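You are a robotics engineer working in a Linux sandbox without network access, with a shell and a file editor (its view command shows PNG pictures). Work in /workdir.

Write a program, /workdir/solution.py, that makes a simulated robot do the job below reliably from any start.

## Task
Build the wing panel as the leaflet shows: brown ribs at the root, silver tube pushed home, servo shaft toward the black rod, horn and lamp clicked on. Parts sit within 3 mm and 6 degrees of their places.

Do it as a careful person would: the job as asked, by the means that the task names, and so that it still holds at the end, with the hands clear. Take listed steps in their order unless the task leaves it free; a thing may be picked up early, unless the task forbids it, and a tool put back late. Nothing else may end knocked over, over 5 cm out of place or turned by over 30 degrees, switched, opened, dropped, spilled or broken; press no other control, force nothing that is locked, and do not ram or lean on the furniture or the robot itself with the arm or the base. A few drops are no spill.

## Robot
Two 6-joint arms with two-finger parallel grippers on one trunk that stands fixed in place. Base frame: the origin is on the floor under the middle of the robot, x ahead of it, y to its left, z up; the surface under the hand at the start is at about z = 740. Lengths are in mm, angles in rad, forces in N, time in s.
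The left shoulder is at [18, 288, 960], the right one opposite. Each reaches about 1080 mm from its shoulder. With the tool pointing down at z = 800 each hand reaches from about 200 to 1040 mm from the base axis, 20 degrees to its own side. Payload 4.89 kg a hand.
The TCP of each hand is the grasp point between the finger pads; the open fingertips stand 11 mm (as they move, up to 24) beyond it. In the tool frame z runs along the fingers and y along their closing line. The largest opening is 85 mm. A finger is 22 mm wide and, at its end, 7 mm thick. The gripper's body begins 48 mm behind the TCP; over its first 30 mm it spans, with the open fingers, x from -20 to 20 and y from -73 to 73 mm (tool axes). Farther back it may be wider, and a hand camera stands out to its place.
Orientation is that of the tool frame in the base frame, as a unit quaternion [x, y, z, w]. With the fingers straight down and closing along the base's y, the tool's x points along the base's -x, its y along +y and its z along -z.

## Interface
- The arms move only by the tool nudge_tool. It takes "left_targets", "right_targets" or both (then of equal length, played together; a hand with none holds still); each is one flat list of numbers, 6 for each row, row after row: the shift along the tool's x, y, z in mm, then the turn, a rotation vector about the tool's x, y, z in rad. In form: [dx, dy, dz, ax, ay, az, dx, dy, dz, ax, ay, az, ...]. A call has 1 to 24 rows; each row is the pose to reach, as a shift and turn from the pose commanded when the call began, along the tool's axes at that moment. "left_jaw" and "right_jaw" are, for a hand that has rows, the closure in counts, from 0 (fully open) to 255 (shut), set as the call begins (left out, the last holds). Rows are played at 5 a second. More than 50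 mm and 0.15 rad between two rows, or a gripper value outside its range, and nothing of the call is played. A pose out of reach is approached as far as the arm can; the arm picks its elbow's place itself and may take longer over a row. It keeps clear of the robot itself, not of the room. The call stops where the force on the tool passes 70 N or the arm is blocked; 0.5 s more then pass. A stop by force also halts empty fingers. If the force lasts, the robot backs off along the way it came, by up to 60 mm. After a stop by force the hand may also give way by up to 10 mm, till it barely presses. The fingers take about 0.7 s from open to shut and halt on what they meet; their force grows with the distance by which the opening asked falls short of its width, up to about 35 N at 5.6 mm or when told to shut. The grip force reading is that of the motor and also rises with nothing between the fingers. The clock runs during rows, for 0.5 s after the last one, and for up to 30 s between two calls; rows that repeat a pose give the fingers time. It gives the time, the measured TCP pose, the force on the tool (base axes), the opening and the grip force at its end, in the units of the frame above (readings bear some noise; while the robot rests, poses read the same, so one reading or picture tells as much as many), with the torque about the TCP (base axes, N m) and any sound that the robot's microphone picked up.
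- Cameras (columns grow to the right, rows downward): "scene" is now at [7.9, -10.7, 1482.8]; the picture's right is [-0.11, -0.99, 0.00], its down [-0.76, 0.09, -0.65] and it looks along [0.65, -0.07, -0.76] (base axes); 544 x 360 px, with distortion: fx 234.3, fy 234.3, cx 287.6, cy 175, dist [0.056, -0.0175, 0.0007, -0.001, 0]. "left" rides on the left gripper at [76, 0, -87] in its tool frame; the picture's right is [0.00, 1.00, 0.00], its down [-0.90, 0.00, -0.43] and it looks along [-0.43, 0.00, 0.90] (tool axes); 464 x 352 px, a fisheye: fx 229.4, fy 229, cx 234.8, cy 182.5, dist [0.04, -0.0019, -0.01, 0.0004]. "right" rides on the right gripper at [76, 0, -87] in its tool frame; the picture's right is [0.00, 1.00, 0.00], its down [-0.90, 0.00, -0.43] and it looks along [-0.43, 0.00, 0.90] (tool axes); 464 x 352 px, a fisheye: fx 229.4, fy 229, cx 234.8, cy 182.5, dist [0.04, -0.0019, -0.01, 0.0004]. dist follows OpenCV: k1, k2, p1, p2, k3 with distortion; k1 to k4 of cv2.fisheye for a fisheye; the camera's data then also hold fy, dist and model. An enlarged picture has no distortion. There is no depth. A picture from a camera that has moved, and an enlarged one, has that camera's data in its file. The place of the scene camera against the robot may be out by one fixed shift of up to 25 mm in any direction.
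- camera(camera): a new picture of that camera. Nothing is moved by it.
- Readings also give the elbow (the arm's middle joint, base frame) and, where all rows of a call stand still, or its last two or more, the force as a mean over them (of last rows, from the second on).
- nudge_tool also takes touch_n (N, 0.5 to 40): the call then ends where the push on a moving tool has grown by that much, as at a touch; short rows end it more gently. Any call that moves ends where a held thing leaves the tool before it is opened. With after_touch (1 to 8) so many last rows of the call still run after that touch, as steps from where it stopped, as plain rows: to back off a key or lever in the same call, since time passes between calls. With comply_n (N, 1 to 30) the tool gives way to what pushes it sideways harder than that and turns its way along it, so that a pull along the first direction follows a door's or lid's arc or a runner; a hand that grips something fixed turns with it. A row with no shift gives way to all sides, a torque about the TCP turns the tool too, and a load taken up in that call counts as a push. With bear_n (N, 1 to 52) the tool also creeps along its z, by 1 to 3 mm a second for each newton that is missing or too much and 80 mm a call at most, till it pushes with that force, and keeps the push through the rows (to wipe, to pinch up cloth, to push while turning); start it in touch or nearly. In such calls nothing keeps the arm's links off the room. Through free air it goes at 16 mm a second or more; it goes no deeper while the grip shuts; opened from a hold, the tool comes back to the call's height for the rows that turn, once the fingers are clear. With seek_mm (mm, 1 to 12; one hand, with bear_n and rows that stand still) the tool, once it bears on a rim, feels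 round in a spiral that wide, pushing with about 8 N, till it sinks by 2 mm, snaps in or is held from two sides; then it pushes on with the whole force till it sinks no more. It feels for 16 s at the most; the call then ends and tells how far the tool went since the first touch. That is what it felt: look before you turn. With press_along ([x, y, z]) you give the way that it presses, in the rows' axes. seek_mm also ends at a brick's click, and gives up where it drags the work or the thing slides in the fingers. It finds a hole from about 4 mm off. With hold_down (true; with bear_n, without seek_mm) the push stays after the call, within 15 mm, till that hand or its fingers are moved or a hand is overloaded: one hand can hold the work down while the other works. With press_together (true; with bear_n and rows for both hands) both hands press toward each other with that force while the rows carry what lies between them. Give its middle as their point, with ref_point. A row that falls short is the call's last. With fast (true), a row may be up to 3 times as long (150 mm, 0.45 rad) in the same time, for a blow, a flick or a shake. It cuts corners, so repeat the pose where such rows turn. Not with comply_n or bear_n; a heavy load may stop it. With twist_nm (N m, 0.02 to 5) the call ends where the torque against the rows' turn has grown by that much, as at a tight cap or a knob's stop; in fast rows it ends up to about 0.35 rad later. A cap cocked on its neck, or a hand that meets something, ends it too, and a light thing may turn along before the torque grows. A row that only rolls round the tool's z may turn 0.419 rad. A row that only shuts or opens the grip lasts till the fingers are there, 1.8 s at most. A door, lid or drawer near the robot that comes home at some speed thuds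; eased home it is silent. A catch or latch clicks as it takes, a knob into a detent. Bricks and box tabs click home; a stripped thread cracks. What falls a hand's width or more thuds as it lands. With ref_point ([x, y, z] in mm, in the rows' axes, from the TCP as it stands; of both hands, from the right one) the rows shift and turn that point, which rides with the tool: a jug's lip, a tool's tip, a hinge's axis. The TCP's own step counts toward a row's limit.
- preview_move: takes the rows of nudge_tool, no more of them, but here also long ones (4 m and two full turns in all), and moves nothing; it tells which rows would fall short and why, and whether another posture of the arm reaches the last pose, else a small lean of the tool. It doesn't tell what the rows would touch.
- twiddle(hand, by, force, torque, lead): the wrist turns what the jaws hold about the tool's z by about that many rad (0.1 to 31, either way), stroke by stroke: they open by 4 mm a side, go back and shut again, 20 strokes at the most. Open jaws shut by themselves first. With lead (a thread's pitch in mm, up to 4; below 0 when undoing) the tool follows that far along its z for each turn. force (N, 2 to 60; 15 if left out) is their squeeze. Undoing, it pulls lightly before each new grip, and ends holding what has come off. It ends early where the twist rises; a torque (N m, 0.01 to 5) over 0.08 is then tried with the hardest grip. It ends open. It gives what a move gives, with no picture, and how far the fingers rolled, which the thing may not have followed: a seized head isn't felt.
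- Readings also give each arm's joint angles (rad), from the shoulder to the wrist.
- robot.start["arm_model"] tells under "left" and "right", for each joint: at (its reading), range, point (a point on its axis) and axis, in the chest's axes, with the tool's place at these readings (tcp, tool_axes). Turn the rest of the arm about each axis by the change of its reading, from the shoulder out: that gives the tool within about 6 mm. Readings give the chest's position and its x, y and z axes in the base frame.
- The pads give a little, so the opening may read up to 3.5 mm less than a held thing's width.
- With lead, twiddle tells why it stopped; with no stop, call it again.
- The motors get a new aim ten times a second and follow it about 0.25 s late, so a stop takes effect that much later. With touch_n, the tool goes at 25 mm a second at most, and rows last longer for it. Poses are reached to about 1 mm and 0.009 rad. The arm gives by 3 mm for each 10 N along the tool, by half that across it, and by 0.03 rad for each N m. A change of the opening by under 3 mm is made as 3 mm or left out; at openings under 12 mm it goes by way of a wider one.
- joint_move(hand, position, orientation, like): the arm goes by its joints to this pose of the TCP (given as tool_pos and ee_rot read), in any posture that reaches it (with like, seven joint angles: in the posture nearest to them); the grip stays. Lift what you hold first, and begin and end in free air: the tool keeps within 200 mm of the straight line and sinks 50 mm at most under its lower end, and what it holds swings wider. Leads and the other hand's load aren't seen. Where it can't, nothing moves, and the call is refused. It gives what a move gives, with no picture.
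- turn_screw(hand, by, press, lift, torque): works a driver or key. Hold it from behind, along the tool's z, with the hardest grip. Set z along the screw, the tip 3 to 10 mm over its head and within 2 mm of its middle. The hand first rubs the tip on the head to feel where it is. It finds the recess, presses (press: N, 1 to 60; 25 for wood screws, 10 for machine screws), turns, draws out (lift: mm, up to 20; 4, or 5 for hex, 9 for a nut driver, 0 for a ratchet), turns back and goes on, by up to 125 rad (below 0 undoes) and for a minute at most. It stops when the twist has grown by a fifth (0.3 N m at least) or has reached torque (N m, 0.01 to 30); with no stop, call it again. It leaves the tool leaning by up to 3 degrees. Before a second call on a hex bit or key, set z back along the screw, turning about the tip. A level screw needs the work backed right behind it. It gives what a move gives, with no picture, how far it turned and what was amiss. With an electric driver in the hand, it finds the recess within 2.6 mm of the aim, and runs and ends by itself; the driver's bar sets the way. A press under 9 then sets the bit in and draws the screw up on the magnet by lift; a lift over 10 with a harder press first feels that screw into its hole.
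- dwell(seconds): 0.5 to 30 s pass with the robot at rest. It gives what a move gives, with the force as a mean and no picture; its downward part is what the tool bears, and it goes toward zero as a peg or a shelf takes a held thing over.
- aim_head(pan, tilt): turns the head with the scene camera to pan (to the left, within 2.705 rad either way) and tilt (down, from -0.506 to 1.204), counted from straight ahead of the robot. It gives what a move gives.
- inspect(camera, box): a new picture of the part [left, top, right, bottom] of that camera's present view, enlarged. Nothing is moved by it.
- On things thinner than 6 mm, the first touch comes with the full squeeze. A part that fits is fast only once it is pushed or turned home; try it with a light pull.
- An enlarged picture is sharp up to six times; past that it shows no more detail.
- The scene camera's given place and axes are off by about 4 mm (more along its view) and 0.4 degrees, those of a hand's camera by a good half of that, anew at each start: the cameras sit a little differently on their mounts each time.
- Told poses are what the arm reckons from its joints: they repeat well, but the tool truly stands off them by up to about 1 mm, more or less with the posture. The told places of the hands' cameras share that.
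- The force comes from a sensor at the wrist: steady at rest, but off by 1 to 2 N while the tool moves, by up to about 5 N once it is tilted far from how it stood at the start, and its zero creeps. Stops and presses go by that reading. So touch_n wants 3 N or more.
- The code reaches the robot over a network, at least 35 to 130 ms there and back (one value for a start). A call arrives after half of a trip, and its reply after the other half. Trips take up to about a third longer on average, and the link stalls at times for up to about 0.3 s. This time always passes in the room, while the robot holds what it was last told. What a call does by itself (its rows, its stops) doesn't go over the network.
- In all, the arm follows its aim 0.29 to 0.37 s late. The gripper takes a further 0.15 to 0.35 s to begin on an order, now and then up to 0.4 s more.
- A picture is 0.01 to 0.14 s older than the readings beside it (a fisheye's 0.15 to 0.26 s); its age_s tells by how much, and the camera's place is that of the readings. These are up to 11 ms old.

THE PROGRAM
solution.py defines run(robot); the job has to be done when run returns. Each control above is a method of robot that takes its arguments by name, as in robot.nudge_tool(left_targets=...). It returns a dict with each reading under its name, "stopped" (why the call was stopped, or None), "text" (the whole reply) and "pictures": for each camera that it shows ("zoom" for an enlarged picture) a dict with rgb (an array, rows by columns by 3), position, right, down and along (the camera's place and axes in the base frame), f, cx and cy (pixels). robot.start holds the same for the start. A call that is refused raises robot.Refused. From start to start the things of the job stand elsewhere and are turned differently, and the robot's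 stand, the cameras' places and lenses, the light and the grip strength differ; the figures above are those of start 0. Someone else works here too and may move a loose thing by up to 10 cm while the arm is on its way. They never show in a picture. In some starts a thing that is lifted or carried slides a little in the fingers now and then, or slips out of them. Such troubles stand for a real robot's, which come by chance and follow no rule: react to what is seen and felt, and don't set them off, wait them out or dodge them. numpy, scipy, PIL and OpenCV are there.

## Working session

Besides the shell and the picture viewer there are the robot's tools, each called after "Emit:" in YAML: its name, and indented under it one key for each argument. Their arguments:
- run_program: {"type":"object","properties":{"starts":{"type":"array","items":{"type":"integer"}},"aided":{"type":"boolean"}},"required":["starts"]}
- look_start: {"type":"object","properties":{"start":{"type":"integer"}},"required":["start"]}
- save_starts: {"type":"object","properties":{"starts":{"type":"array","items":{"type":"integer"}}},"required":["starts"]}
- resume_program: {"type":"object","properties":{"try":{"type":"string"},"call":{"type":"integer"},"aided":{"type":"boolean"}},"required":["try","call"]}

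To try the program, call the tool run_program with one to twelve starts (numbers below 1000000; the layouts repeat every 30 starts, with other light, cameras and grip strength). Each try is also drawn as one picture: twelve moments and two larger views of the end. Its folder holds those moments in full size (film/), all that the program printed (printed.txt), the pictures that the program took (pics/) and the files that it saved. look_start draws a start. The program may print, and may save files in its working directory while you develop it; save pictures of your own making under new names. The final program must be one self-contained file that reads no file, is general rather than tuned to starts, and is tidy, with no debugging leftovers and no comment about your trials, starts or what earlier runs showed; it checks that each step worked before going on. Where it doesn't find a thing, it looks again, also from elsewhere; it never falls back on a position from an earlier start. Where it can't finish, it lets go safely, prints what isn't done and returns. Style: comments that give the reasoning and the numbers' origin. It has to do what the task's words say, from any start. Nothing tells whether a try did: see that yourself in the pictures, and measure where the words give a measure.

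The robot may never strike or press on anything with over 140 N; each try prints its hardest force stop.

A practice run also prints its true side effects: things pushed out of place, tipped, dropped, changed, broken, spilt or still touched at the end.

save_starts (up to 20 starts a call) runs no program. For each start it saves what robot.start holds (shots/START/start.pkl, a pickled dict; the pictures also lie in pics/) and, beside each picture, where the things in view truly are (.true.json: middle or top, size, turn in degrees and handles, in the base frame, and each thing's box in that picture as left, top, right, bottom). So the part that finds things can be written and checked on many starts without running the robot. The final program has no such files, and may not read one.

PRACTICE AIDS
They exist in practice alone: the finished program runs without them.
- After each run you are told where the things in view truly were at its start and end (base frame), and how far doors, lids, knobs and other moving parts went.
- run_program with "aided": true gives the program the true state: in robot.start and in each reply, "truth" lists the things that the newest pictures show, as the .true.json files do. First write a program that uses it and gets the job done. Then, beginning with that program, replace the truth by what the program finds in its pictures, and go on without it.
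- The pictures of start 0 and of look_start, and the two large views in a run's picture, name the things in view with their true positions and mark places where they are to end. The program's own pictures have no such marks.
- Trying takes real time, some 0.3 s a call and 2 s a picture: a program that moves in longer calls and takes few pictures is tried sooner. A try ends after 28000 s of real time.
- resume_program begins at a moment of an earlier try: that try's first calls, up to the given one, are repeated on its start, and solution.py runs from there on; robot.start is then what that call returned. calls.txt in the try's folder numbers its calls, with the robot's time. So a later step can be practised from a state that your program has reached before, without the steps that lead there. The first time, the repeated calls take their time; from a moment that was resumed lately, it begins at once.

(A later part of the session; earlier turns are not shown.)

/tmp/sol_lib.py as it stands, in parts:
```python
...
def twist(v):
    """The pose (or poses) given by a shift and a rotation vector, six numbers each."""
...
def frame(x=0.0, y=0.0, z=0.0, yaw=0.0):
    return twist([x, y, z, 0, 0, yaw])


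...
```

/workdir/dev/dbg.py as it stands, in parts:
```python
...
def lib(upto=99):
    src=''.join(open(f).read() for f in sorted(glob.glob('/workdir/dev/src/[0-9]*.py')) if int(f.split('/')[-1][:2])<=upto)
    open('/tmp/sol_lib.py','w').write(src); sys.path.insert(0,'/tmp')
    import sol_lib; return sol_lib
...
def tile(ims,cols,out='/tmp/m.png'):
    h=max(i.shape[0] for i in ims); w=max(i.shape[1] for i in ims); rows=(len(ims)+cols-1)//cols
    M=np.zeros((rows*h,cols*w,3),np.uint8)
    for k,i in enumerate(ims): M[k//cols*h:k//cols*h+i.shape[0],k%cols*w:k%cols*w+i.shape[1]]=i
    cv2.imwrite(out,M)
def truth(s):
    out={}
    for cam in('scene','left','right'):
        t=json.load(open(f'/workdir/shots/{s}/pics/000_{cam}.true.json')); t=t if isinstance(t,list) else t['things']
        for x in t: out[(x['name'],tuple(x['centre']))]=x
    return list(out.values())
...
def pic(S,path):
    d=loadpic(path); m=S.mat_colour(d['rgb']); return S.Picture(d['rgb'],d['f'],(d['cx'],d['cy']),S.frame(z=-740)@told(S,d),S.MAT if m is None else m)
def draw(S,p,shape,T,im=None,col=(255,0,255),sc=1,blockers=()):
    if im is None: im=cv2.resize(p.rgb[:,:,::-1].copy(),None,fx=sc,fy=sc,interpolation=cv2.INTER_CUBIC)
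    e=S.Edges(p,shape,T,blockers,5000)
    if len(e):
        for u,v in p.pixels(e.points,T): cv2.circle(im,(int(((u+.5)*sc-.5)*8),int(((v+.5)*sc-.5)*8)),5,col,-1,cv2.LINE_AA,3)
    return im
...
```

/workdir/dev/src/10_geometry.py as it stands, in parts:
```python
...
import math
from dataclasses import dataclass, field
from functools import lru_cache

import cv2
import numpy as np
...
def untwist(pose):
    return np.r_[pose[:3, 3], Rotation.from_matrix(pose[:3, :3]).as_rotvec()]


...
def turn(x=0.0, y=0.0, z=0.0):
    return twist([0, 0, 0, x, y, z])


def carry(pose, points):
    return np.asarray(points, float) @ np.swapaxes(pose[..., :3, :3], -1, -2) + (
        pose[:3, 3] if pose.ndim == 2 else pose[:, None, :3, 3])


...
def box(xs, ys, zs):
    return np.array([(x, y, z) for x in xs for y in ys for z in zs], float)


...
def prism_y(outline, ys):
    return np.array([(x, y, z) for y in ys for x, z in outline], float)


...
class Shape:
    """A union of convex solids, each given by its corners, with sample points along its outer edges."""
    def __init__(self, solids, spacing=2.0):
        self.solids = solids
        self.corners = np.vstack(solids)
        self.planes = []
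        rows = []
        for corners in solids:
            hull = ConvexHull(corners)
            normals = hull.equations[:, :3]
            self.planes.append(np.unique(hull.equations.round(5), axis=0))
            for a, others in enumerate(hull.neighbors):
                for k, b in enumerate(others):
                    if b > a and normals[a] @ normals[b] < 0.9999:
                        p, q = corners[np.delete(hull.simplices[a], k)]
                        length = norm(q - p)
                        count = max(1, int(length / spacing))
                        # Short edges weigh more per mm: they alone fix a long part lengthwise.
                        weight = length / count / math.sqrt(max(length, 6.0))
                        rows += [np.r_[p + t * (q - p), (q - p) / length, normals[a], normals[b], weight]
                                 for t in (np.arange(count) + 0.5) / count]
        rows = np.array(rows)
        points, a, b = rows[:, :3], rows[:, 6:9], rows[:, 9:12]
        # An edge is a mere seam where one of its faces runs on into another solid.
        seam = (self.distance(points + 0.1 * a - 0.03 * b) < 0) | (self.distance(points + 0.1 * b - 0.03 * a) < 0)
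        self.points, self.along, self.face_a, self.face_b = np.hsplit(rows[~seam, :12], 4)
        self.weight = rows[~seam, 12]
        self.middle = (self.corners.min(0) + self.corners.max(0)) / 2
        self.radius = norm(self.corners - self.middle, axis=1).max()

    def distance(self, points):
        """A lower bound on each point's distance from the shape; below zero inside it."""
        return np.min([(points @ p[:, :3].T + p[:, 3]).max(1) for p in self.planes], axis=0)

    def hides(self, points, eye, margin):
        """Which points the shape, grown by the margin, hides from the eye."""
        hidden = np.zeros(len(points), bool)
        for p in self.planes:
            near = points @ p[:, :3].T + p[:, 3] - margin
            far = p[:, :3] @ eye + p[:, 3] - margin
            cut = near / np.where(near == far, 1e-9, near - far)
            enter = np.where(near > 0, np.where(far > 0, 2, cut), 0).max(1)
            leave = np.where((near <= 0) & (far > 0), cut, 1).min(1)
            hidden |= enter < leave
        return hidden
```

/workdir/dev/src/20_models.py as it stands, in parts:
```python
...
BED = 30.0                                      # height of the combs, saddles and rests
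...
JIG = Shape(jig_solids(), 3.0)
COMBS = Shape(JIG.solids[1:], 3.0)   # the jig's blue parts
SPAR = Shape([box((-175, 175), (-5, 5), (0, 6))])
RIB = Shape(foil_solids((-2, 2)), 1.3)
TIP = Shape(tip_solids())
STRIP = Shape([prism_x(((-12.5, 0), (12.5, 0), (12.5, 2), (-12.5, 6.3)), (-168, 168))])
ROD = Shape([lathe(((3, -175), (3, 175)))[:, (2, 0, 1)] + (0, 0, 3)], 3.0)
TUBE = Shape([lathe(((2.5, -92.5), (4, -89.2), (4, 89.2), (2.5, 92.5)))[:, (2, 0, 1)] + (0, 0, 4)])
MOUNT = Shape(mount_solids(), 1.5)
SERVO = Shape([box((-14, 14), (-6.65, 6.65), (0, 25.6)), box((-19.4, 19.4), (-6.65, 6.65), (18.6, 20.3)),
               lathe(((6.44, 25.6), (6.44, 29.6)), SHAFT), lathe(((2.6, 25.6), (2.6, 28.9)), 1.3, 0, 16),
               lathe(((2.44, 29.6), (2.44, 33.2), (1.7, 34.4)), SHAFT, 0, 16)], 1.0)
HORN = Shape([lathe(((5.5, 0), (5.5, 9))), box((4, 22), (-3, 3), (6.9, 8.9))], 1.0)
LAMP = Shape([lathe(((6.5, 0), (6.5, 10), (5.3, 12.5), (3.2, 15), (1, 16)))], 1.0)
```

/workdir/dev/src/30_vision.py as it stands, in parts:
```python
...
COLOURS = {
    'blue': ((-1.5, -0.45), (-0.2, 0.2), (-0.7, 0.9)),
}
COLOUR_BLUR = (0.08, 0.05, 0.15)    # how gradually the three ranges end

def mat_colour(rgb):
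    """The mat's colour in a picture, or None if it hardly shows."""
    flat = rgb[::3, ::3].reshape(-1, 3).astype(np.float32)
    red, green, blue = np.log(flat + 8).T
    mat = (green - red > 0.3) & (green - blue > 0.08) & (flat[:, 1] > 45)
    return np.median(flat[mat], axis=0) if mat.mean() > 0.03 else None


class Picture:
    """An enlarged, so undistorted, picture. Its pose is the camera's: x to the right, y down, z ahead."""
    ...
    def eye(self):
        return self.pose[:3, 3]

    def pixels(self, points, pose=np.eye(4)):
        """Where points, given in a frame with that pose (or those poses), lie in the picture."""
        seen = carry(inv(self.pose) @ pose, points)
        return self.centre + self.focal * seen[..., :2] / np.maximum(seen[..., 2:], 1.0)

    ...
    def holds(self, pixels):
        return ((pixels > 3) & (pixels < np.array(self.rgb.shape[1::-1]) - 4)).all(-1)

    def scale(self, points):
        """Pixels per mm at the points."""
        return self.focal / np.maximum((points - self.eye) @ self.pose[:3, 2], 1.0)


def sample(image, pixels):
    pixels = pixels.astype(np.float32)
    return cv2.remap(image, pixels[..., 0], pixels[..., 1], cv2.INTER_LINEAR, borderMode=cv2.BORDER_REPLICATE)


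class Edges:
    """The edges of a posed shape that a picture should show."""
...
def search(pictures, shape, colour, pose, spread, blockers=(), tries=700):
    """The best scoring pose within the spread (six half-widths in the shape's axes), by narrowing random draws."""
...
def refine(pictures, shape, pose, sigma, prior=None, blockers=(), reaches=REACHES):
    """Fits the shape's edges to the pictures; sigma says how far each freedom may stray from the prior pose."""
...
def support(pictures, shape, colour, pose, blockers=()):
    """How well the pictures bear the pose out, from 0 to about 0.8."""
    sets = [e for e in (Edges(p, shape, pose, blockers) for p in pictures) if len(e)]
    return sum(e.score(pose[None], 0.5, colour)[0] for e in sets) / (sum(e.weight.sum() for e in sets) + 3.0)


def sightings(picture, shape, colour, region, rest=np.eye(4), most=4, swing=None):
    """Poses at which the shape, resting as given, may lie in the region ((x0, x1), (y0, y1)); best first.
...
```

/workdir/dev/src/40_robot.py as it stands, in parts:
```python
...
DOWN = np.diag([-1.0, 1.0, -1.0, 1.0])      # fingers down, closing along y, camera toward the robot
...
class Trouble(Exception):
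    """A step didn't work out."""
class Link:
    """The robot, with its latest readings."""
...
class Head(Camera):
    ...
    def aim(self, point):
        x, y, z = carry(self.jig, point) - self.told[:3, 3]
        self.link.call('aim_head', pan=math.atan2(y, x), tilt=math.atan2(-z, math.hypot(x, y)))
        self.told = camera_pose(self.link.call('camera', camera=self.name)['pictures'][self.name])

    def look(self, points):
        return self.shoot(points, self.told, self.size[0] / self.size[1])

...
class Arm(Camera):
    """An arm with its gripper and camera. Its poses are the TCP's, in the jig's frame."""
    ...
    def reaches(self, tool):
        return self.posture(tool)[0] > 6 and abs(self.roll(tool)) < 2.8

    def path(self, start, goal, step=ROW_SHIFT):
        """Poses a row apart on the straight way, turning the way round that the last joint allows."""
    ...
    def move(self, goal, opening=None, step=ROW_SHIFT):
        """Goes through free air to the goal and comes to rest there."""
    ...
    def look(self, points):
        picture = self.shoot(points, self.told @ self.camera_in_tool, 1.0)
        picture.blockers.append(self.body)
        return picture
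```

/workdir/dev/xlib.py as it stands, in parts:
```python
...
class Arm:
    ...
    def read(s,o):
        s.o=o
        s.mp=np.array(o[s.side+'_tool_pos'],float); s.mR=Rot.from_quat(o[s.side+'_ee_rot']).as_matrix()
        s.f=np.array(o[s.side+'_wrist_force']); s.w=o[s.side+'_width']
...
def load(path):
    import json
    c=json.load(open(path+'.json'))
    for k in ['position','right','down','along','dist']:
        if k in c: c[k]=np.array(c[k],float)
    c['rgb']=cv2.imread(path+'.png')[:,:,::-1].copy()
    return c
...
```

Emit:
run_program:
  starts: [12,0]
  aided: true

```text
start 12: the program ran to its end; ended at 51 s after 36 calls; force stops 0; side effects: none; picture: runs/013_start12/film.png
truly, at the start (base frame, mm): spruce spar middle [580.0, 79.0, 757.0], turned -87.0 degrees; spruce spar middle [614.0, 81.0, 757.0], turned -87.0 degrees; spruce spar middle [647.0, 83.0, 757.0], turned -87.0 degrees; plywood rib middle [854.0, -291.0, 759.0], turned -86.0 degrees; plywood rib middle [847.0, -201.0, 759.0], turned -86.0 degrees; plywood rib middle [858.0, -351.0, 759.0], turned -86.0 degrees; balsa rib middle [844.0, -172.0, 759.0], turned -86.0 degrees; balsa rib middle [851.0, -261.0, 759.0], turned -86.0 degrees; balsa rib middle [856.0, -321.0, 759.0], turned -86.0 degrees; balsa rib middle [849.0, -231.0, 759.0], turned -86.0 degrees; white wing tip middle [679.0, -232.0, 757.0], turned -10.0 degrees; carbon rod middle [811.0, 450.0, 757.0], turned 10.0 degrees; aluminium joiner tube middle [818.0, 415.0, 758.0], turned 10.0 degrees; trailing edge strip middle [803.0, 493.0, 756.0], turned 10.0 degrees; servo mount middle [726.0, 573.0, 747.0], turned -87.0 degrees; aileron servo middle [605.0, 350.0, 757.0], turned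 -68.0 degrees
truly, at the end (base frame, mm): spruce spar middle [580.0, 79.0, 757.0], turned -87.0 degrees; spruce spar middle [614.0, 81.0, 757.0], turned -87.0 degrees; spruce spar middle [647.0, 83.0, 757.0], turned -87.0 degrees; plywood rib middle [854.0, -291.0, 759.0], turned -86.0 degrees; plywood rib middle [847.0, -201.0, 759.0], turned -86.0 degrees; plywood rib middle [858.0, -351.0, 759.0], turned -86.0 degrees; balsa rib middle [844.0, -172.0, 759.0], turned -86.0 degrees; balsa rib middle [851.0, -261.0, 759.0], turned -86.0 degrees; balsa rib middle [856.0, -321.0, 759.0], turned -86.0 degrees; balsa rib middle [849.0, -231.0, 759.0], turned -86.0 degrees; white wing tip middle [679.0, -232.0, 757.0], turned -10.0 degrees; carbon rod middle [811.0, 450.0, 757.0], turned 10.0 degrees; aluminium joiner tube middle [818.0, 415.0, 758.0], turned 10.0 degrees; trailing edge strip middle [803.0, 493.0, 756.0], turned 10.0 degrees; servo mount middle [726.0, 573.0, 747.0], turned -87.0 degrees; aileron servo middle [605.0, 350.0, 757.0], turned -68.0 degrees
head [763.13 239.46 737.22  -0.15   0.17  -0.43]
left [769.35 266.06 739.21   0.13  -0.02  -0.33] mount [-2.35  0.83  1.08 -0.09  0.04  0.24] 0.1 4
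right [768.56 266.02 740.01   0.18   0.18  -0.18] mount [-0.92  2.2   1.61  0.1  -0.24  0.17] 0.16 4

start 0: the program ran to its end; ended at 49 s after 36 calls; force stops 0; side effects: none; picture: runs/013_start0/film.png
truly, at the start (base frame, mm): spruce spar middle [545.0, -56.0, 757.0], turned -89.0 degrees; spruce spar middle [579.0, -56.0, 757.0], turned -89.0 degrees; spruce spar middle [613.0, -55.0, 757.0], turned -89.0 degrees; plywood rib middle [756.0, -426.0, 759.0], turned -93.0 degrees; plywood rib middle [761.0, -336.0, 759.0], turned -93.0 degrees; plywood rib middle [752.0, -486.0, 759.0], turned -93.0 degrees; balsa rib middle [763.0, -306.0, 759.0], turned -93.0 degrees; balsa rib middle [758.0, -396.0, 759.0], turned -93.0 degrees; balsa rib middle [754.0, -456.0, 759.0], turned -93.0 degrees; balsa rib middle [759.0, -366.0, 759.0], turned -93.0 degrees; white wing tip middle [756.0, -569.0, 757.0], turned -76.0 degrees; carbon rod middle [676.0, 358.0, 757.0], turned -3.0 degrees; aluminium joiner tube middle [675.0, 322.0, 758.0], turned -3.0 degrees; trailing edge strip middle [678.0, 401.0, 756.0], turned -3.0 degrees; servo mount middle [988.0, 221.0, 747.0], turned 86.0 degrees; aileron servo middle [784.0, 216.0, 757.0], turned 16.0 degrees
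truly, at the end (base frame, mm): spruce spar middle [545.0, -56.0, 757.0], turned -89.0 degrees; spruce spar middle [579.0, -56.0, 757.0], turned -89.0 degrees; spruce spar middle [613.0, -55.0, 757.0], turned -89.0 degrees; plywood rib middle [756.0, -426.0, 759.0], turned -93.0 degrees; plywood rib middle [761.0, -336.0, 759.0], turned -93.0 degrees; plywood rib middle [752.0, -486.0, 759.0], turned -93.0 degrees; balsa rib middle [763.0, -306.0, 759.0], turned -93.0 degrees; balsa rib middle [758.0, -396.0, 759.0], turned -93.0 degrees; balsa rib middle [754.0, -456.0, 759.0], turned -93.0 degrees; balsa rib middle [759.0, -366.0, 759.0], turned -93.0 degrees; white wing tip middle [756.0, -569.0, 757.0], turned -76.0 degrees; carbon rod middle [676.0, 358.0, 757.0], turned -3.0 degrees; aluminium joiner tube middle [675.0, 322.0, 758.0], turned -3.0 degrees; trailing edge strip middle [678.0, 401.0, 756.0], turned -3.0 degrees; servo mount middle [988.0, 221.0, 747.0], turned 86.0 degrees; aileron servo middle [784.0, 216.0, 757.0], turned 16.0 degrees
head [718.94 102.1  735.83  -0.04   0.32  -0.09]
left [718.97 115.63 739.72  -0.04   0.01  -0.19] mount [-0.5   3.34  1.87  0.08  0.05  0.04] 0.09 4
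right [718.74 114.74 739.65  -0.03  -0.1    0.05] mount [-0.45  2.12  0.02  0.05  0.01  0.05] 0.14 4
```

```bash
cd /workdir; cat >> dev/dbg.py <<'E'
NAMES={'spruce spar':('SPAR',0),'plywood rib':('RIB',90),'balsa rib':('RIB',90),'white wing tip':('TIP',90),'carbon rod':('ROD',0),'aluminium joiner tube':('TUBE',0),'trailing edge strip':('STRIP',0),'servo mount':('MOUNT',90),'aileron servo':('SERVO',0)}
def truepose(S,t):
    "pose of the part's model in the base frame (upright parts only)"
    sh,off=NAMES[t['name']]; sh=getattr(S,sh)
    return sh,S.frame(*t['centre'],np.radians(t['yaw']+off))@S.frame(*-sh.middle)
def silhouette(S,p,sh,T):
    m=np.zeros(p.rgb.shape[:2],np.uint8)
    for so in sh.solids: cv2.fillConvexPoly(m,cv2.convexHull((p.pixels(so,T).clip(-3000,3000)*16).astype(np.int32)),1,cv2.LINE_8,4)
    return m
E
cat > /tmp/t.py <<'E'
import sys,time; sys.path.insert(0,'dev')
from dbg import *
S=lib(); ims=[]; S.COLOURS['any']=((-9,9),)*3
st={}
for s in (0,6,10,14,17,18):
    n=(15,16,17,19,23) if s==0 else (6,7,8,10,14)
    P=[pic(S,f'runs/010_start{s}/pics/{k:03d}_zoom') for k in n]
    def jig(jp):
        c=S.sightings(jp,S.COMBS,'blue',((500,900),(-100,250)),most=1,swing=.1)
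        J=S.search([jp],S.COMBS,'blue',c[0],(15,15,15,0,0,0.04)); return S.refine([jp],S.JIG,J,(15,15,15,.002,.002,.03),reaches=(4,2,1,1))
    Jh,Jl=jig(P[1]),jig(P[3])
    for p in P[:3]: p.pose=Jl@np.linalg.inv(Jh)@p.pose
    for t in truth(s):
        sh,T=truepose(S,t); T=S.frame(z=-740)@T
        for k,p in enumerate(P):
            if p.holds(p.pixels(sh.points,T)).mean()<0.6: continue
            T2=S.search([p],sh,'any',T,(5,5,0,0,0,0.02)); T2=S.refine([p],sh,T2,(3,3,.1,.001,.001,.02))
            m=cv2.erode(silhouette(S,p,sh,T2),np.ones((3,3)))>0
            if m.sum()>15: st.setdefault(t['name'],[]).append((s,k,np.array([np.percentile(x[m],(20,50,80)) for x in p.tones])))
for k,v in st.items():
    for cam,sel in(('head',lambda k:k<3),('hand',lambda k:k>=3)):
        A=np.array([a for _,j,a in v if sel(j)])
        if len(A): print(f'{k:22s}',cam,len(A),' | '.join(f'{np.percentile(A[:,i,0],15):5.2f} {np.median(A[:,i,1]):5.2f} {np.percentile(A[:,i,2],85):5.2f}' for i in range(3)))
def spot(path,uvs):
    p=pic(S,path)
    for name,(u,v) in uvs.items(): print(path[5:],name,np.array([np.median(x[v-2:v+3,u-2:u+3]) for x in p.tones]))
spot('runs/010_start6/pics/006_zoom',dict(horn=(236,311),tray=(185,200),plate=(450,260),mat=(300,100),floor=(30,80),leaf=(520,65)))
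spot('runs/010_start6/pics/008_zoom',dict(lamp=(59,349),rack=(135,200),orange=(520,140)))
spot('runs/010_start18/pics/006_zoom',dict(horn=(398,323),tray=(300,160),plate=(520,255),mat=(400,100)))
spot('runs/010_start18/pics/008_zoom',dict(lamp=(168,331),rack=(180,160),leaf=(200,52)))
spot('runs/010_start10/pics/008_zoom',dict(lamp=(195,286),rack=(150,165)))
spot('runs/010_start10/pics/006_zoom',dict(horn=(488,300),leaf=(500,65),plate=(520,265)))
E
python /tmp/t.py
```

```text
spruce spar            head 9  0.46  0.52  0.57 |  0.22  0.23  0.25 | -0.01  0.33  0.45
spruce spar            hand 25  0.32  0.40  0.46 |  0.21  0.23  0.25 |  0.08  0.36  0.48
plywood rib            head 20  0.54  0.69  0.81 |  0.14  0.16  0.19 | -0.81 -0.56  0.04
plywood rib            hand 19  0.27  0.47  0.64 |  0.13  0.16  0.19 | -0.71 -0.27  0.01
balsa rib              head 29  0.15  0.23  0.31 |  0.16  0.17  0.19 | -0.29  0.09  0.54
balsa rib              hand 25  0.06  0.16  0.25 |  0.17  0.19  0.21 | -0.19  0.31  0.49
white wing tip         head 5 -0.17 -0.14 -0.11 |  0.11  0.12  0.15 |  0.30  0.71  0.83
white wing tip         hand 6 -0.18 -0.16 -0.15 |  0.13  0.14  0.16 |  0.35  0.71  0.83
carbon rod             head 6 -0.21 -0.15 -0.01 |  0.07  0.11  0.18 | -1.13 -0.96 -0.79
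carbon rod             hand 6 -0.26 -0.21  0.17 |  0.10  0.22  0.29 | -0.95 -0.78 -0.61
aluminium joiner tube  head 7 -0.14 -0.12 -0.07 |  0.11  0.13  0.15 |  0.21  0.45  0.54
aluminium joiner tube  hand 6 -0.14 -0.11 -0.07 |  0.13  0.14  0.15 |  0.23  0.40  0.65
trailing edge strip    head 6  0.17  0.20  0.24 |  0.17  0.18  0.19 |  0.36  0.55  0.65
trailing edge strip    hand 6  0.13  0.16  0.20 |  0.19  0.20  0.20 |  0.35  0.56  0.68
servo mount            head 5  0.86  1.06  1.22 |  0.11  0.15  0.19 | -0.37 -0.04  0.18
servo mount            hand 8 -0.07  0.91  1.12 |  0.11  0.16  0.19 | -0.62  0.04  0.17
aileron servo          head 8 -0.20 -0.17 -0.14 |  0.17  0.19  0.23 | -0.68 -0.32 -0.02
aileron servo          hand 6 -0.20 -0.17 -0.16 |  0.19  0.21  0.25 | -0.39 -0.23 -0.07
010_start6/pics/006_zoom horn [-0.13  0.11  0.8 ]
010_start6/pics/006_zoom tray [ 0.46  0.14 -0.29]
010_start6/pics/006_zoom plate [-0.22  0.11  0.28]
010_start6/pics/006_zoom mat [-0.33  0.39 -0.05]
010_start6/pics/006_zoom floor [-0.12  0.12  0.67]
010_start6/pics/006_zoom leaf [-0.02  0.14  0.53]
010_start6/pics/008_zoom lamp [ 0.96 -0.4  -0.01]
010_start6/pics/008_zoom rack [ 0.6   0.16 -0.12]
010_start6/pics/008_zoom orange [1.36 0.24 0.05]
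010_start18/pics/006_zoom horn [-0.16  0.1   0.77]
010_start18/pics/006_zoom tray [ 0.52  0.13 -0.33]
010_start18/pics/006_zoom plate [-0.2   0.1   0.51]
010_start18/pics/006_zoom mat [-0.32  0.38  0.01]
010_start18/pics/008_zoom lamp [ 1.14 -0.46 -0.17]
010_start18/pics/008_zoom rack [ 0.47  0.12 -0.29]
010_start18/pics/008_zoom leaf [-0.06  0.12  0.75]
010_start10/pics/008_zoom lamp [ 1.24 -0.47 -0.27]
010_start10/pics/008_zoom rack [ 0.51  0.13 -0.25]
010_start10/pics/006_zoom horn [-0.16  0.11  0.79]
010_start10/pics/006_zoom leaf [-0.07  0.14  0.73]
010_start10/pics/006_zoom plate [-0.2   0.11  0.48]
```

```bash
cd /workdir; python - <<'E'
p='dev/src/30_vision.py'; s=open(p).read()
i=s.index('MAT = '); j=s.index('COLOUR_BLUR')
s=s[:i]+'''MAT = np.array([70.0, 105.0, 86.0], np.float32)
COLOURS = {
    'blue': ((-1.4, -0.3), (-0.3, 0.08), (-0.8, 1.0)),
    'spruce': ((0.45, 0.85), (0.07, 0.17), (-0.4, 0.8)),
    'balsa': ((0.2, 0.48), (0.02, 0.11), (-0.35, 0.9)),
    'brown': ((0.45, 1.1), (-0.03, 0.08), (-1.0, 0.45)),
    'wood': ((0.2, 1.1), (-0.03, 0.11), (-1.0, 0.9)),
    'white': ((-0.08, 0.07), (-0.06, 0.05), (0.45, 2.0)),
    'silver': ((-0.08, 0.14), (-0.05, 0.09), (-0.1, 2.0)),
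    'paper': ((0.0, 0.2), (-0.04, 0.06), (0.3, 2.0)),
    'black': ((-0.2, 0.2), (-0.1, 0.1), (-3.0, -0.6)),
    'grey': ((-0.1, 0.08), (-0.02, 0.12), (-0.9, 0.2)),
    'orange': ((0.95, 1.6), (-0.1, 0.1), (-0.8, 0.7)),
    'red': ((0.6, 1.8), (-0.9, -0.28), (-1.0, 0.6)),
}
'''+s[j:]
s=s.replace("COLOUR_BLUR = (0.08, 0.05, 0.15)","COLOUR_BLUR = (0.08, 0.05, 0.2)")
open(p,'w').write(s)
E
cat >> dev/dbg.py <<'E'
def pano(S,folder,name='pano'):
    d=pickle.load(open(f'{folder}/{name}.pkl','rb')); rgb=cv2.imdecode(d['png'],1); return S.Picture(rgb,d['focal'],d['centre'],d['pose'],S.mat_colour(rgb))
def ortho(S,p,T,xr,yr,z,k=2):
    X,Y=np.meshgrid(np.arange(*xr,1/k),np.arange(*yr,1/k)); im=S.sample(p.rgb,p.pixels(np.dstack([X,Y,X*0+z]),T))[:,:,::-1].copy()
    for x in range(int(np.ceil(xr[0]/10))*10,xr[1],10):
        for y in range(int(np.ceil(yr[0]/10))*10,yr[1],10): cv2.circle(im,(int((x-xr[0])*k),int((y-yr[0])*k)),2 if x%50==0 and y%50==0 else 0,(0,255,255) if x or y else (255,0,255),-1)
    return im
E
cat > /tmp/t.py <<'E'
import sys,time; sys.path.insert(0,'dev')
from dbg import *
S=lib(); ims=[]
J=S.frame(718.9,115.4)
pl=pic(S,'runs/010_start0/pics/019_zoom'); pl.pose=pl.pose@S.twist([-.5,3.3,1.9,0,0,0])
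pr=pic(S,'runs/010_start0/pics/023_zoom'); pr.pose=pr.pose@S.twist([-.45,2.1,0,0,0,0])
p=pano(S,'runs/013_start0'); p.pose=J@p.pose
ims.append(ortho(S,p,S.frame(758,-396,0,np.radians(-3)),(-100,100),(-130,130),5))
ims.append(ortho(S,pr,S.frame(758,-396,0,np.radians(-3)),(-100,100),(-130,130),5))
ims.append(ortho(S,p,S.frame(579,-56,0,np.radians(1)),(-100,100),(-130,130),14))
ims.append(ortho(S,pl,S.frame(676,358,0,np.radians(-3)),(-100,100),(-130,130),14))
tile(ims,4)
E
python /tmp/t.py
```

```text
(no output)
```

View /tmp/m.png

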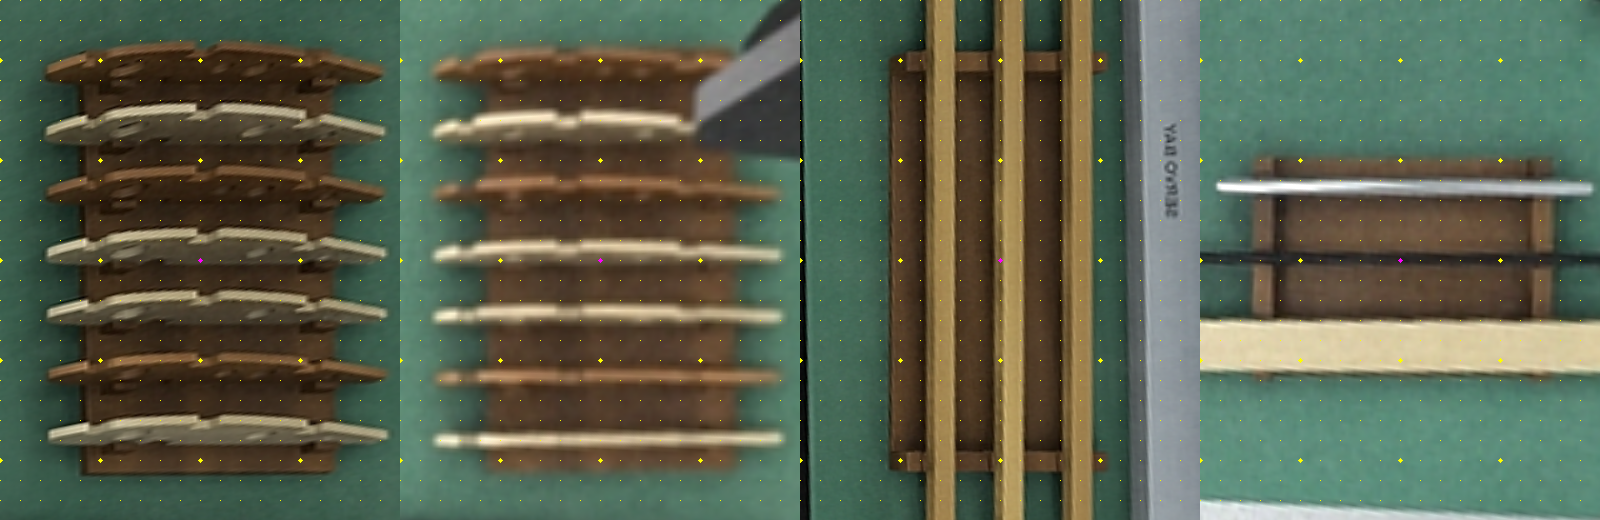

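```bash
cd /workdir; python - <<'E'
p='dev/src/10_geometry.py'; s=open(p).read()
s=s.replace('''        self.middle = (self.corners.min(0) + self.corners.max(0)) / 2
''','''        self.low, self.high = self.corners.min(0), self.corners.max(0)
        self.middle = (self.low + self.high) / 2
''')
s=s.replace('''    def hides(self, points, eye, margin):''','''    def gap(self, other, pose, enough):
        """The room between this shape and another one that has that pose in its frame, up to enough."""
        room = enough
        if norm(carry(pose, other.middle) - self.middle) < self.radius + other.radius + enough:
            for shape, points in ((self, carry(pose, other.points)), (other, carry(inv(pose), self.points))):
                points = points[((points > shape.low - room) & (points < shape.high + room)).all(1)]
                if len(points):
                    room = min(room, shape.distance(points).min())
        return room

    def hides(self, points, eye, margin):''')
s=s.replace("from dataclasses import dataclass, field\n","from dataclasses import dataclass\n").replace("from functools import lru_cache\n","from functools import lru_cache\nfrom itertools import product\n")
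open(p,'w').write(s)
p='dev/src/20_models.py'; s=open(p).read()
s+='''
# What the parts come in, and the leaflet, which leans back by 30 degrees from its foot at x = 0.
RACK = Shape([box((-57, 66), (-105, 105), (0, 5))], 3.0)
RACK_SLOTS = [frame(0, y, 5) for y in range(90, -91, -30)]
FULL_RACK = Shape(RACK.solids + [carry(slot, solid) for slot in RACK_SLOTS for solid in RIB.solids], 3.0)
SPAR_TRAY = Shape([box((-104, 104), (-50, 50), (0, 4))]
                  + [box((x - 4, x + 4), (-50, 50), (4, 18)) for x in (-100, 100)], 4.0)
LONG_TRAY = Shape([box((-74, 74), (-52, 60), (0, 4))]
                  + [box((x - 5, x + 5), (-52, 60), (4, 18)) for x in (-69, 69)], 4.0)
TRAY_HEIGHT = 14.0
LEAFLET = Shape([prism_y(((0, 2), (150, 262), (200, 0), (3, 0)), (-212, 212))], 6.0)
LEAFLET_FOOT = Shape([box((0, 50), (-212, 212), (0, 2))], 6.0)


@dataclass(frozen=True)
class Kind:
    """What there is to know about one sort of part."""
    name: str
    shape: Shape
    colour: str
    width: float        # across the faces that the fingers take
    grips: tuple        # (x, z) of the fingertips' middle on the part, the better ones first
    turns: int = 1      # in how many ways, turned about z, it is the same part
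    shelf: float = 0.0  # the height at which it is laid out


# The long parts are taken where the fingers later pass between ribs, saddles and rests; the tube by the end
# that stays outside the wing; the servo above the mount's rim.
SPRUCE_SPAR = Kind('spar', SPAR, 'spruce', 10, ((6.5, -1.5), (51.5, 2), (-51, 2)), 2, TRAY_HEIGHT)
BROWN_RIB = Kind('brown rib', RIB, 'brown', 4, ((0, 10), (-8, 10), (8, 10)), 1, 5.0)
BALSA_RIB = Kind('balsa rib', RIB, 'balsa', 4, BROWN_RIB.grips, 1, 5.0)
WING_TIP = Kind('wing tip', TIP, 'white', 22, ((0, 8), (-10, 8), (10, 8)))
EDGE_STRIP = Kind('trailing edge', STRIP, 'balsa', 25, ((-44.5, -2), (46, -2)), 1, TRAY_HEIGHT)
CARBON_ROD = Kind('black rod', ROD, 'black', 6, ((6.5, -1), (51.5, -1), (-51, -1)), 2, TRAY_HEIGHT)
SILVER_TUBE = Kind('silver tube', TUBE, 'silver', 8, ((87, 1), (-87, 1)), 2, TRAY_HEIGHT)
SERVO_MOUNT = Kind('servo mount', MOUNT, 'orange', 23.2, ((0, 3), (-8, 3), (8, 3)))
AILERON_SERVO = Kind('servo', SERVO, 'grey', 13.3, ((-3, 21.5), (-7, 21.5), (3, 21.5)))
SERVO_HORN = Kind('horn', HORN, 'white', 11, ((0, 1.8), (4, 1.8), (-4, 1.8), (7, 1.8), (-7, 1.8)))
RED_LAMP = Kind('lamp', LAMP, 'red', 13, ((0, 2), (5, 2), (-5, 2)), 12)
'''
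open(p,'w').write(s)
E
cat > dev/src/50_job.py <<'E'


# ------------------------------------------------------------------------------------------------- bench

WORK_AREA = ((-290, 320), (-800, 480))      # where the kit may lie, round the jig
FREE = 1e3                                  # a sigma that leaves a freedom to the pictures
RESTING = (FREE, FREE, 0.3, 0.004, 0.004, FREE)     # sigmas for a thing that stands on a known level
SEEN = 0.3                                  # the support from which a fit counts; chance gives under 0.2


def around(shape, pose, margin):
    """The corners of a box round the posed shape, to aim a camera at."""
    return carry(pose, box(*zip(shape.low - margin, shape.high + margin)))


@dataclass(eq=False)
class Thing:
    shape: Shape
    pose: np.ndarray = None     # None while nobody knows where it is
    kind: Kind = None           # None for what is not a part of the wing
    placed: bool = False


class Bench:
    """The robot's knowledge of what lies where on the table."""

    def __init__(self, robot):
        self.link = Link(robot)
        self.head = Head(self.link)
        self.arms = self.left, self.right = Arm(self.link, 'left'), Arm(self.link, 'right')
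        self.jig = Thing(JIG, np.eye(4))
        self.things = [self.jig]

    def others(self, *but):
        return [thing for thing in self.things if thing.pose is not None and thing not in but]

    def blockers(self, *but):
        return [(thing.shape, thing.pose, 0.3) for thing in self.others(*but)]

    def room(self, shape, pose, *but, enough=12.0):
        """The least room between a posed shape and the table or anything on it."""
        room = min(enough, carry(pose, shape.corners)[:, 2].min())
        for thing in self.others(*but):
            room = thing.shape.gap(shape, inv(thing.pose) @ pose, room)
        return room

    def find_jig(self):
        """Finds the jig with the head and makes it the frame of all places."""
        for y in (0, 350, -350):
            self.head.aim((700, y, 0))
            region = ((400, 1000), (y - 450, y + 450))
            wide = self.head.look(box(*region, (0,)))
            for guess in sightings(wide, COMBS, 'blue', region, most=2, swing=0.5):
                pose = self.fit_jig(self.head.look(around(JIG, guess, 30)), guess, 30)
                if pose is not None:
                    for camera in (self.head, *self.arms):
                        camera.jig = camera.jig @ pose
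                    self.head.aim((-20, -160, 0))
                    return
        raise Trouble('the jig was not found')

    @staticmethod
    def fit_jig(picture, guess, doubt):
        """The jig's pose in a picture that shows most of it, if it is within the doubt of the guess."""
        x, y, _ = carry(guess, COMBS.middle)
        region = ((x - doubt, x + doubt), (y - doubt, y + doubt))
        for pose in sightings(picture, COMBS, 'blue', region, frame(yaw=untwist(guess)[5]), 1, 0.08):
            pose = search([picture], COMBS, 'blue', pose, (15, 15, 25, 0, 0, 0.03))
            pose = refine([picture], JIG, pose, (FREE, FREE, FREE, 0.002, 0.002, FREE), reaches=(4, 2, 1, 1))
            if support([picture], COMBS, 'blue', pose) > SEEN:
                return pose
        return None

    def calibrate(self, arm):
        """Finds how the camera sits on the gripper and where this arm reckons the jig to be.

        Turning and leaning the hand between the views tells the two apart."""
        y = -170 + 100 * arm.side
        arm.move(frame(70, y, 250) @ DOWN, 20)
        pose = self.fit_jig(arm.look(around(JIG, np.eye(4), 40)), np.eye(4), 45)
        if pose is None:
            raise Trouble(f'the {arm.name} hand does not see the jig')
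        arm.jig = arm.jig @ pose
        views = []
        for yaw, lean in ((-1.3, 0.1), (0, -0.35), (0, 0.3), (1.3, 0.1)):
            tool = frame(20, y, 125, yaw) @ DOWN @ turn(y=lean) @ frame(x=-45)
            while not arm.reaches(tool):
                tool = frame(-10, 10 * arm.side) @ tool
            arm.move(tool)
            picture = arm.look(box((-45, 125), (y - 85, y + 85), (BED,)))
            pose = search([picture], COMBS, 'blue', np.eye(4), (9, 9, 6, 0, 0, 0.012))
            pose = refine([picture], JIG, pose, (5, 5, 5, 0.01, 0.01, 0.01), reaches=(2, 1, 0.5, 0.5))
            if support([picture], COMBS, 'blue', pose) > SEEN:
                views.append((picture, Edges(picture, JIG, pose, most=60).points, pose))
        if len(views) < 3:
            raise Trouble(f'the {arm.name} hand does not see the jig')

        def misfit(v):
            errors = [v / (20, 20, 20, 0.002, 0.002, 0.02, 3, 3, 3, 0.005, 0.005, 0.005)]
            for picture, points, pose in views:
                expected = picture.pose @ inv(twist(v[6:])) @ inv(picture.pose) @ twist(v[:6])
                error = (picture.pixels(points, expected) - picture.pixels(points, pose))
                errors.append((error / picture.scale(points)[:, None]).ravel() / 0.3)
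            return np.concatenate(errors)

        solution = least_squares(misfit, np.zeros(12), x_scale=[1, 1, 1, 0.003, 0.003, 0.003] * 2).x
        arm.jig, arm.mount = arm.jig @ twist(solution[:6]), twist(solution[6:])

    @staticmethod
    def spot(picture, shape, colour, rest, region=WORK_AREA, most=3, blockers=()):
        """(support, pose) of the likeliest places of a shape that rests as given, best first."""
        found = []
        for guess in sightings(picture, shape, colour, region, rest, most):
            x, y, _ = carry(guess, shape.middle)
            # A small outline tells little about the turn, a long one all but which end is which.
            ways, swing = (2, 7 / shape.radius) if shape.radius > 30 else (8, 0.4)
            fits = []
            for way in range(ways):
                pose = frame(x, y, 0, way * math.tau / ways) @ frame(-x, -y) @ guess
                pose = search([picture], shape, colour, pose, (10, 10, 0, 0, 0, swing), blockers, 400)
                pose = refine([picture], shape, pose, RESTING, blockers=blockers)
                fits.append((support([picture], shape, colour, pose, blockers), pose))
            found.append(max(fits, key=lambda fit: fit[0]))
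        return sorted(found, key=lambda fit: -fit[0])
E
cat > /tmp/t.py <<'E'
import sys,time; sys.path.insert(0,'dev')
from dbg import *
S=lib(); ims=[]
for f in sys.argv[1:]:
    p=pano(S,f); im=None
    for name,sh,col,z in [(k.name,k.shape,k.colour,k.shelf) for k in (S.SPRUCE_SPAR,S.WING_TIP,S.EDGE_STRIP,S.CARBON_ROD,S.SILVER_TUBE,S.SERVO_MOUNT,S.AILERON_SERVO,S.SERVO_HORN,S.RED_LAMP)]+[('rack',S.FULL_RACK,'wood',0),('leaf',S.LEAFLET_FOOT,'paper',0)]:
        t=time.time(); r=S.Bench.spot(p,sh,col,S.frame(z=z),most=4)
        print(f'{name:14s}',f'{time.time()-t:.1f}s',[(round(float(a),2),*map(int,(S.untwist(T)*[1,1,1,1,1,57.3])[[0,1,5]])) for a,T in r])
        for a,T in r[:3 if name=='spar' else 1]: im=draw(S,p,sh,T,im)
    ims.append(im[:430])
tile(ims,1)
E
python /tmp/t.py runs/013_start0 runs/013_start12
```

```text
spar           1.2s [(0.78, -104, -170, -89), (0.73, -138, -170, -88), (0.73, -172, -171, -89), (0.33, -101, -345, -89)]
wing tip       0.7s [(0.45, 37, -684, 13), (0.28, 119, -49, 92), (0.25, 118, -218, 90), (0.17, -218, 472, 20)]
trailing edge  1.2s [(0.76, -38, 286, -2), (0.44, -207, 294, -2), (0.35, 120, 278, -2), (0.11, -4, -578, -4)]
black rod      1.2s [(0.41, -251, -53, 89), (0.4, -251, -442, 89), (0.4, -252, -624, -90), (0.19, -242, 181, 89)]
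silver tube    0.7s [(0.68, -39, 207, 177), (0.59, 255, 9, -172), (0.5, 18, -365, 0), (0.45, 41, 29, 0)]
servo mount    0.7s [(0.52, 269, 105, 0), (0.28, 297, 106, 4), (0.19, 288, 82, -94), (0.18, 37, -600, -176)]
servo          1.9s [(0.34, 66, 101, 15), (0.33, 277, -334, -124), (0.23, -251, 331, -82), (0.19, -251, 225, -85)]
horn           1.0s [(0.58, -182, 103, 70), (0.38, 246, -24, -63), (0.38, 102, -368, -176), (0.36, -11, -369, 2)]
lamp           0.3s [(0.71, -211, -377, 11)]
rack           1.5s [(0.58, 39, -511, -3), (0.14, -74, 226, -92), (0.12, -148, -166, 4), (0.11, -172, -63, 172)]
leaf           1.6s [(0.54, 260, -199, -173), (0.4, -6, -175, 179), (0.35, 141, 423, -90), (0.23, 85, -163, 179)]
spar           1.2s [(0.78, -119, -182, -86), (0.75, -153, -184, 93), (0.74, -187, -186, 93), (0.35, -109, -356, -86)]
wing tip       0.7s [(0.52, -87, -498, 80), (0.4, 311, -460, -11), (0.28, 120, -48, 91), (0.26, 120, -214, 91)]
trailing edge  1.2s [(0.76, 37, 227, 10), (0.43, 200, 257, 10), (0.32, -128, 197, 10), (0.24, 289, -161, -80)]
black rod      1.2s [(0.4, -252, -624, 90), (0.38, -252, -438, -89), (0.37, -253, -17, 90), (0.2, -243, 175, 90)]
silver tube    0.7s [(0.7, 50, 149, -169), (0.5, -152, 453, -89), (0.48, 36, 28, 0), (0.45, 20, -367, 0)]
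servo mount    0.7s [(0.53, -39, 307, 3), (0.22, -13, 311, -168), (0.2, 94, -616, -169), (0.2, 74, -617, -175)]
servo          1.5s [(0.31, 262, -371, 109), (0.3, -161, 84, -66), (0.22, -299, 230, -132), (0.19, -252, 322, -86)]
horn           1.0s [(0.55, -132, 32, 20), (0.46, 318, -30, -177), (0.42, 15, 31, 1), (0.39, -14, 141, 5)]
lamp           0.3s [(0.69, -140, -435, 167)]
rack           1.3s [(0.58, 84, -527, 4), (0.27, 75, -408, 4), (0.12, 41, 181, 102), (0.11, -158, -174, -176)]
leaf           1.5s [(0.57, 281, -248, 171), (0.38, 125, 422, -90), (0.37, -5, -162, 179), (0.22, 36, -162, 0)]
```

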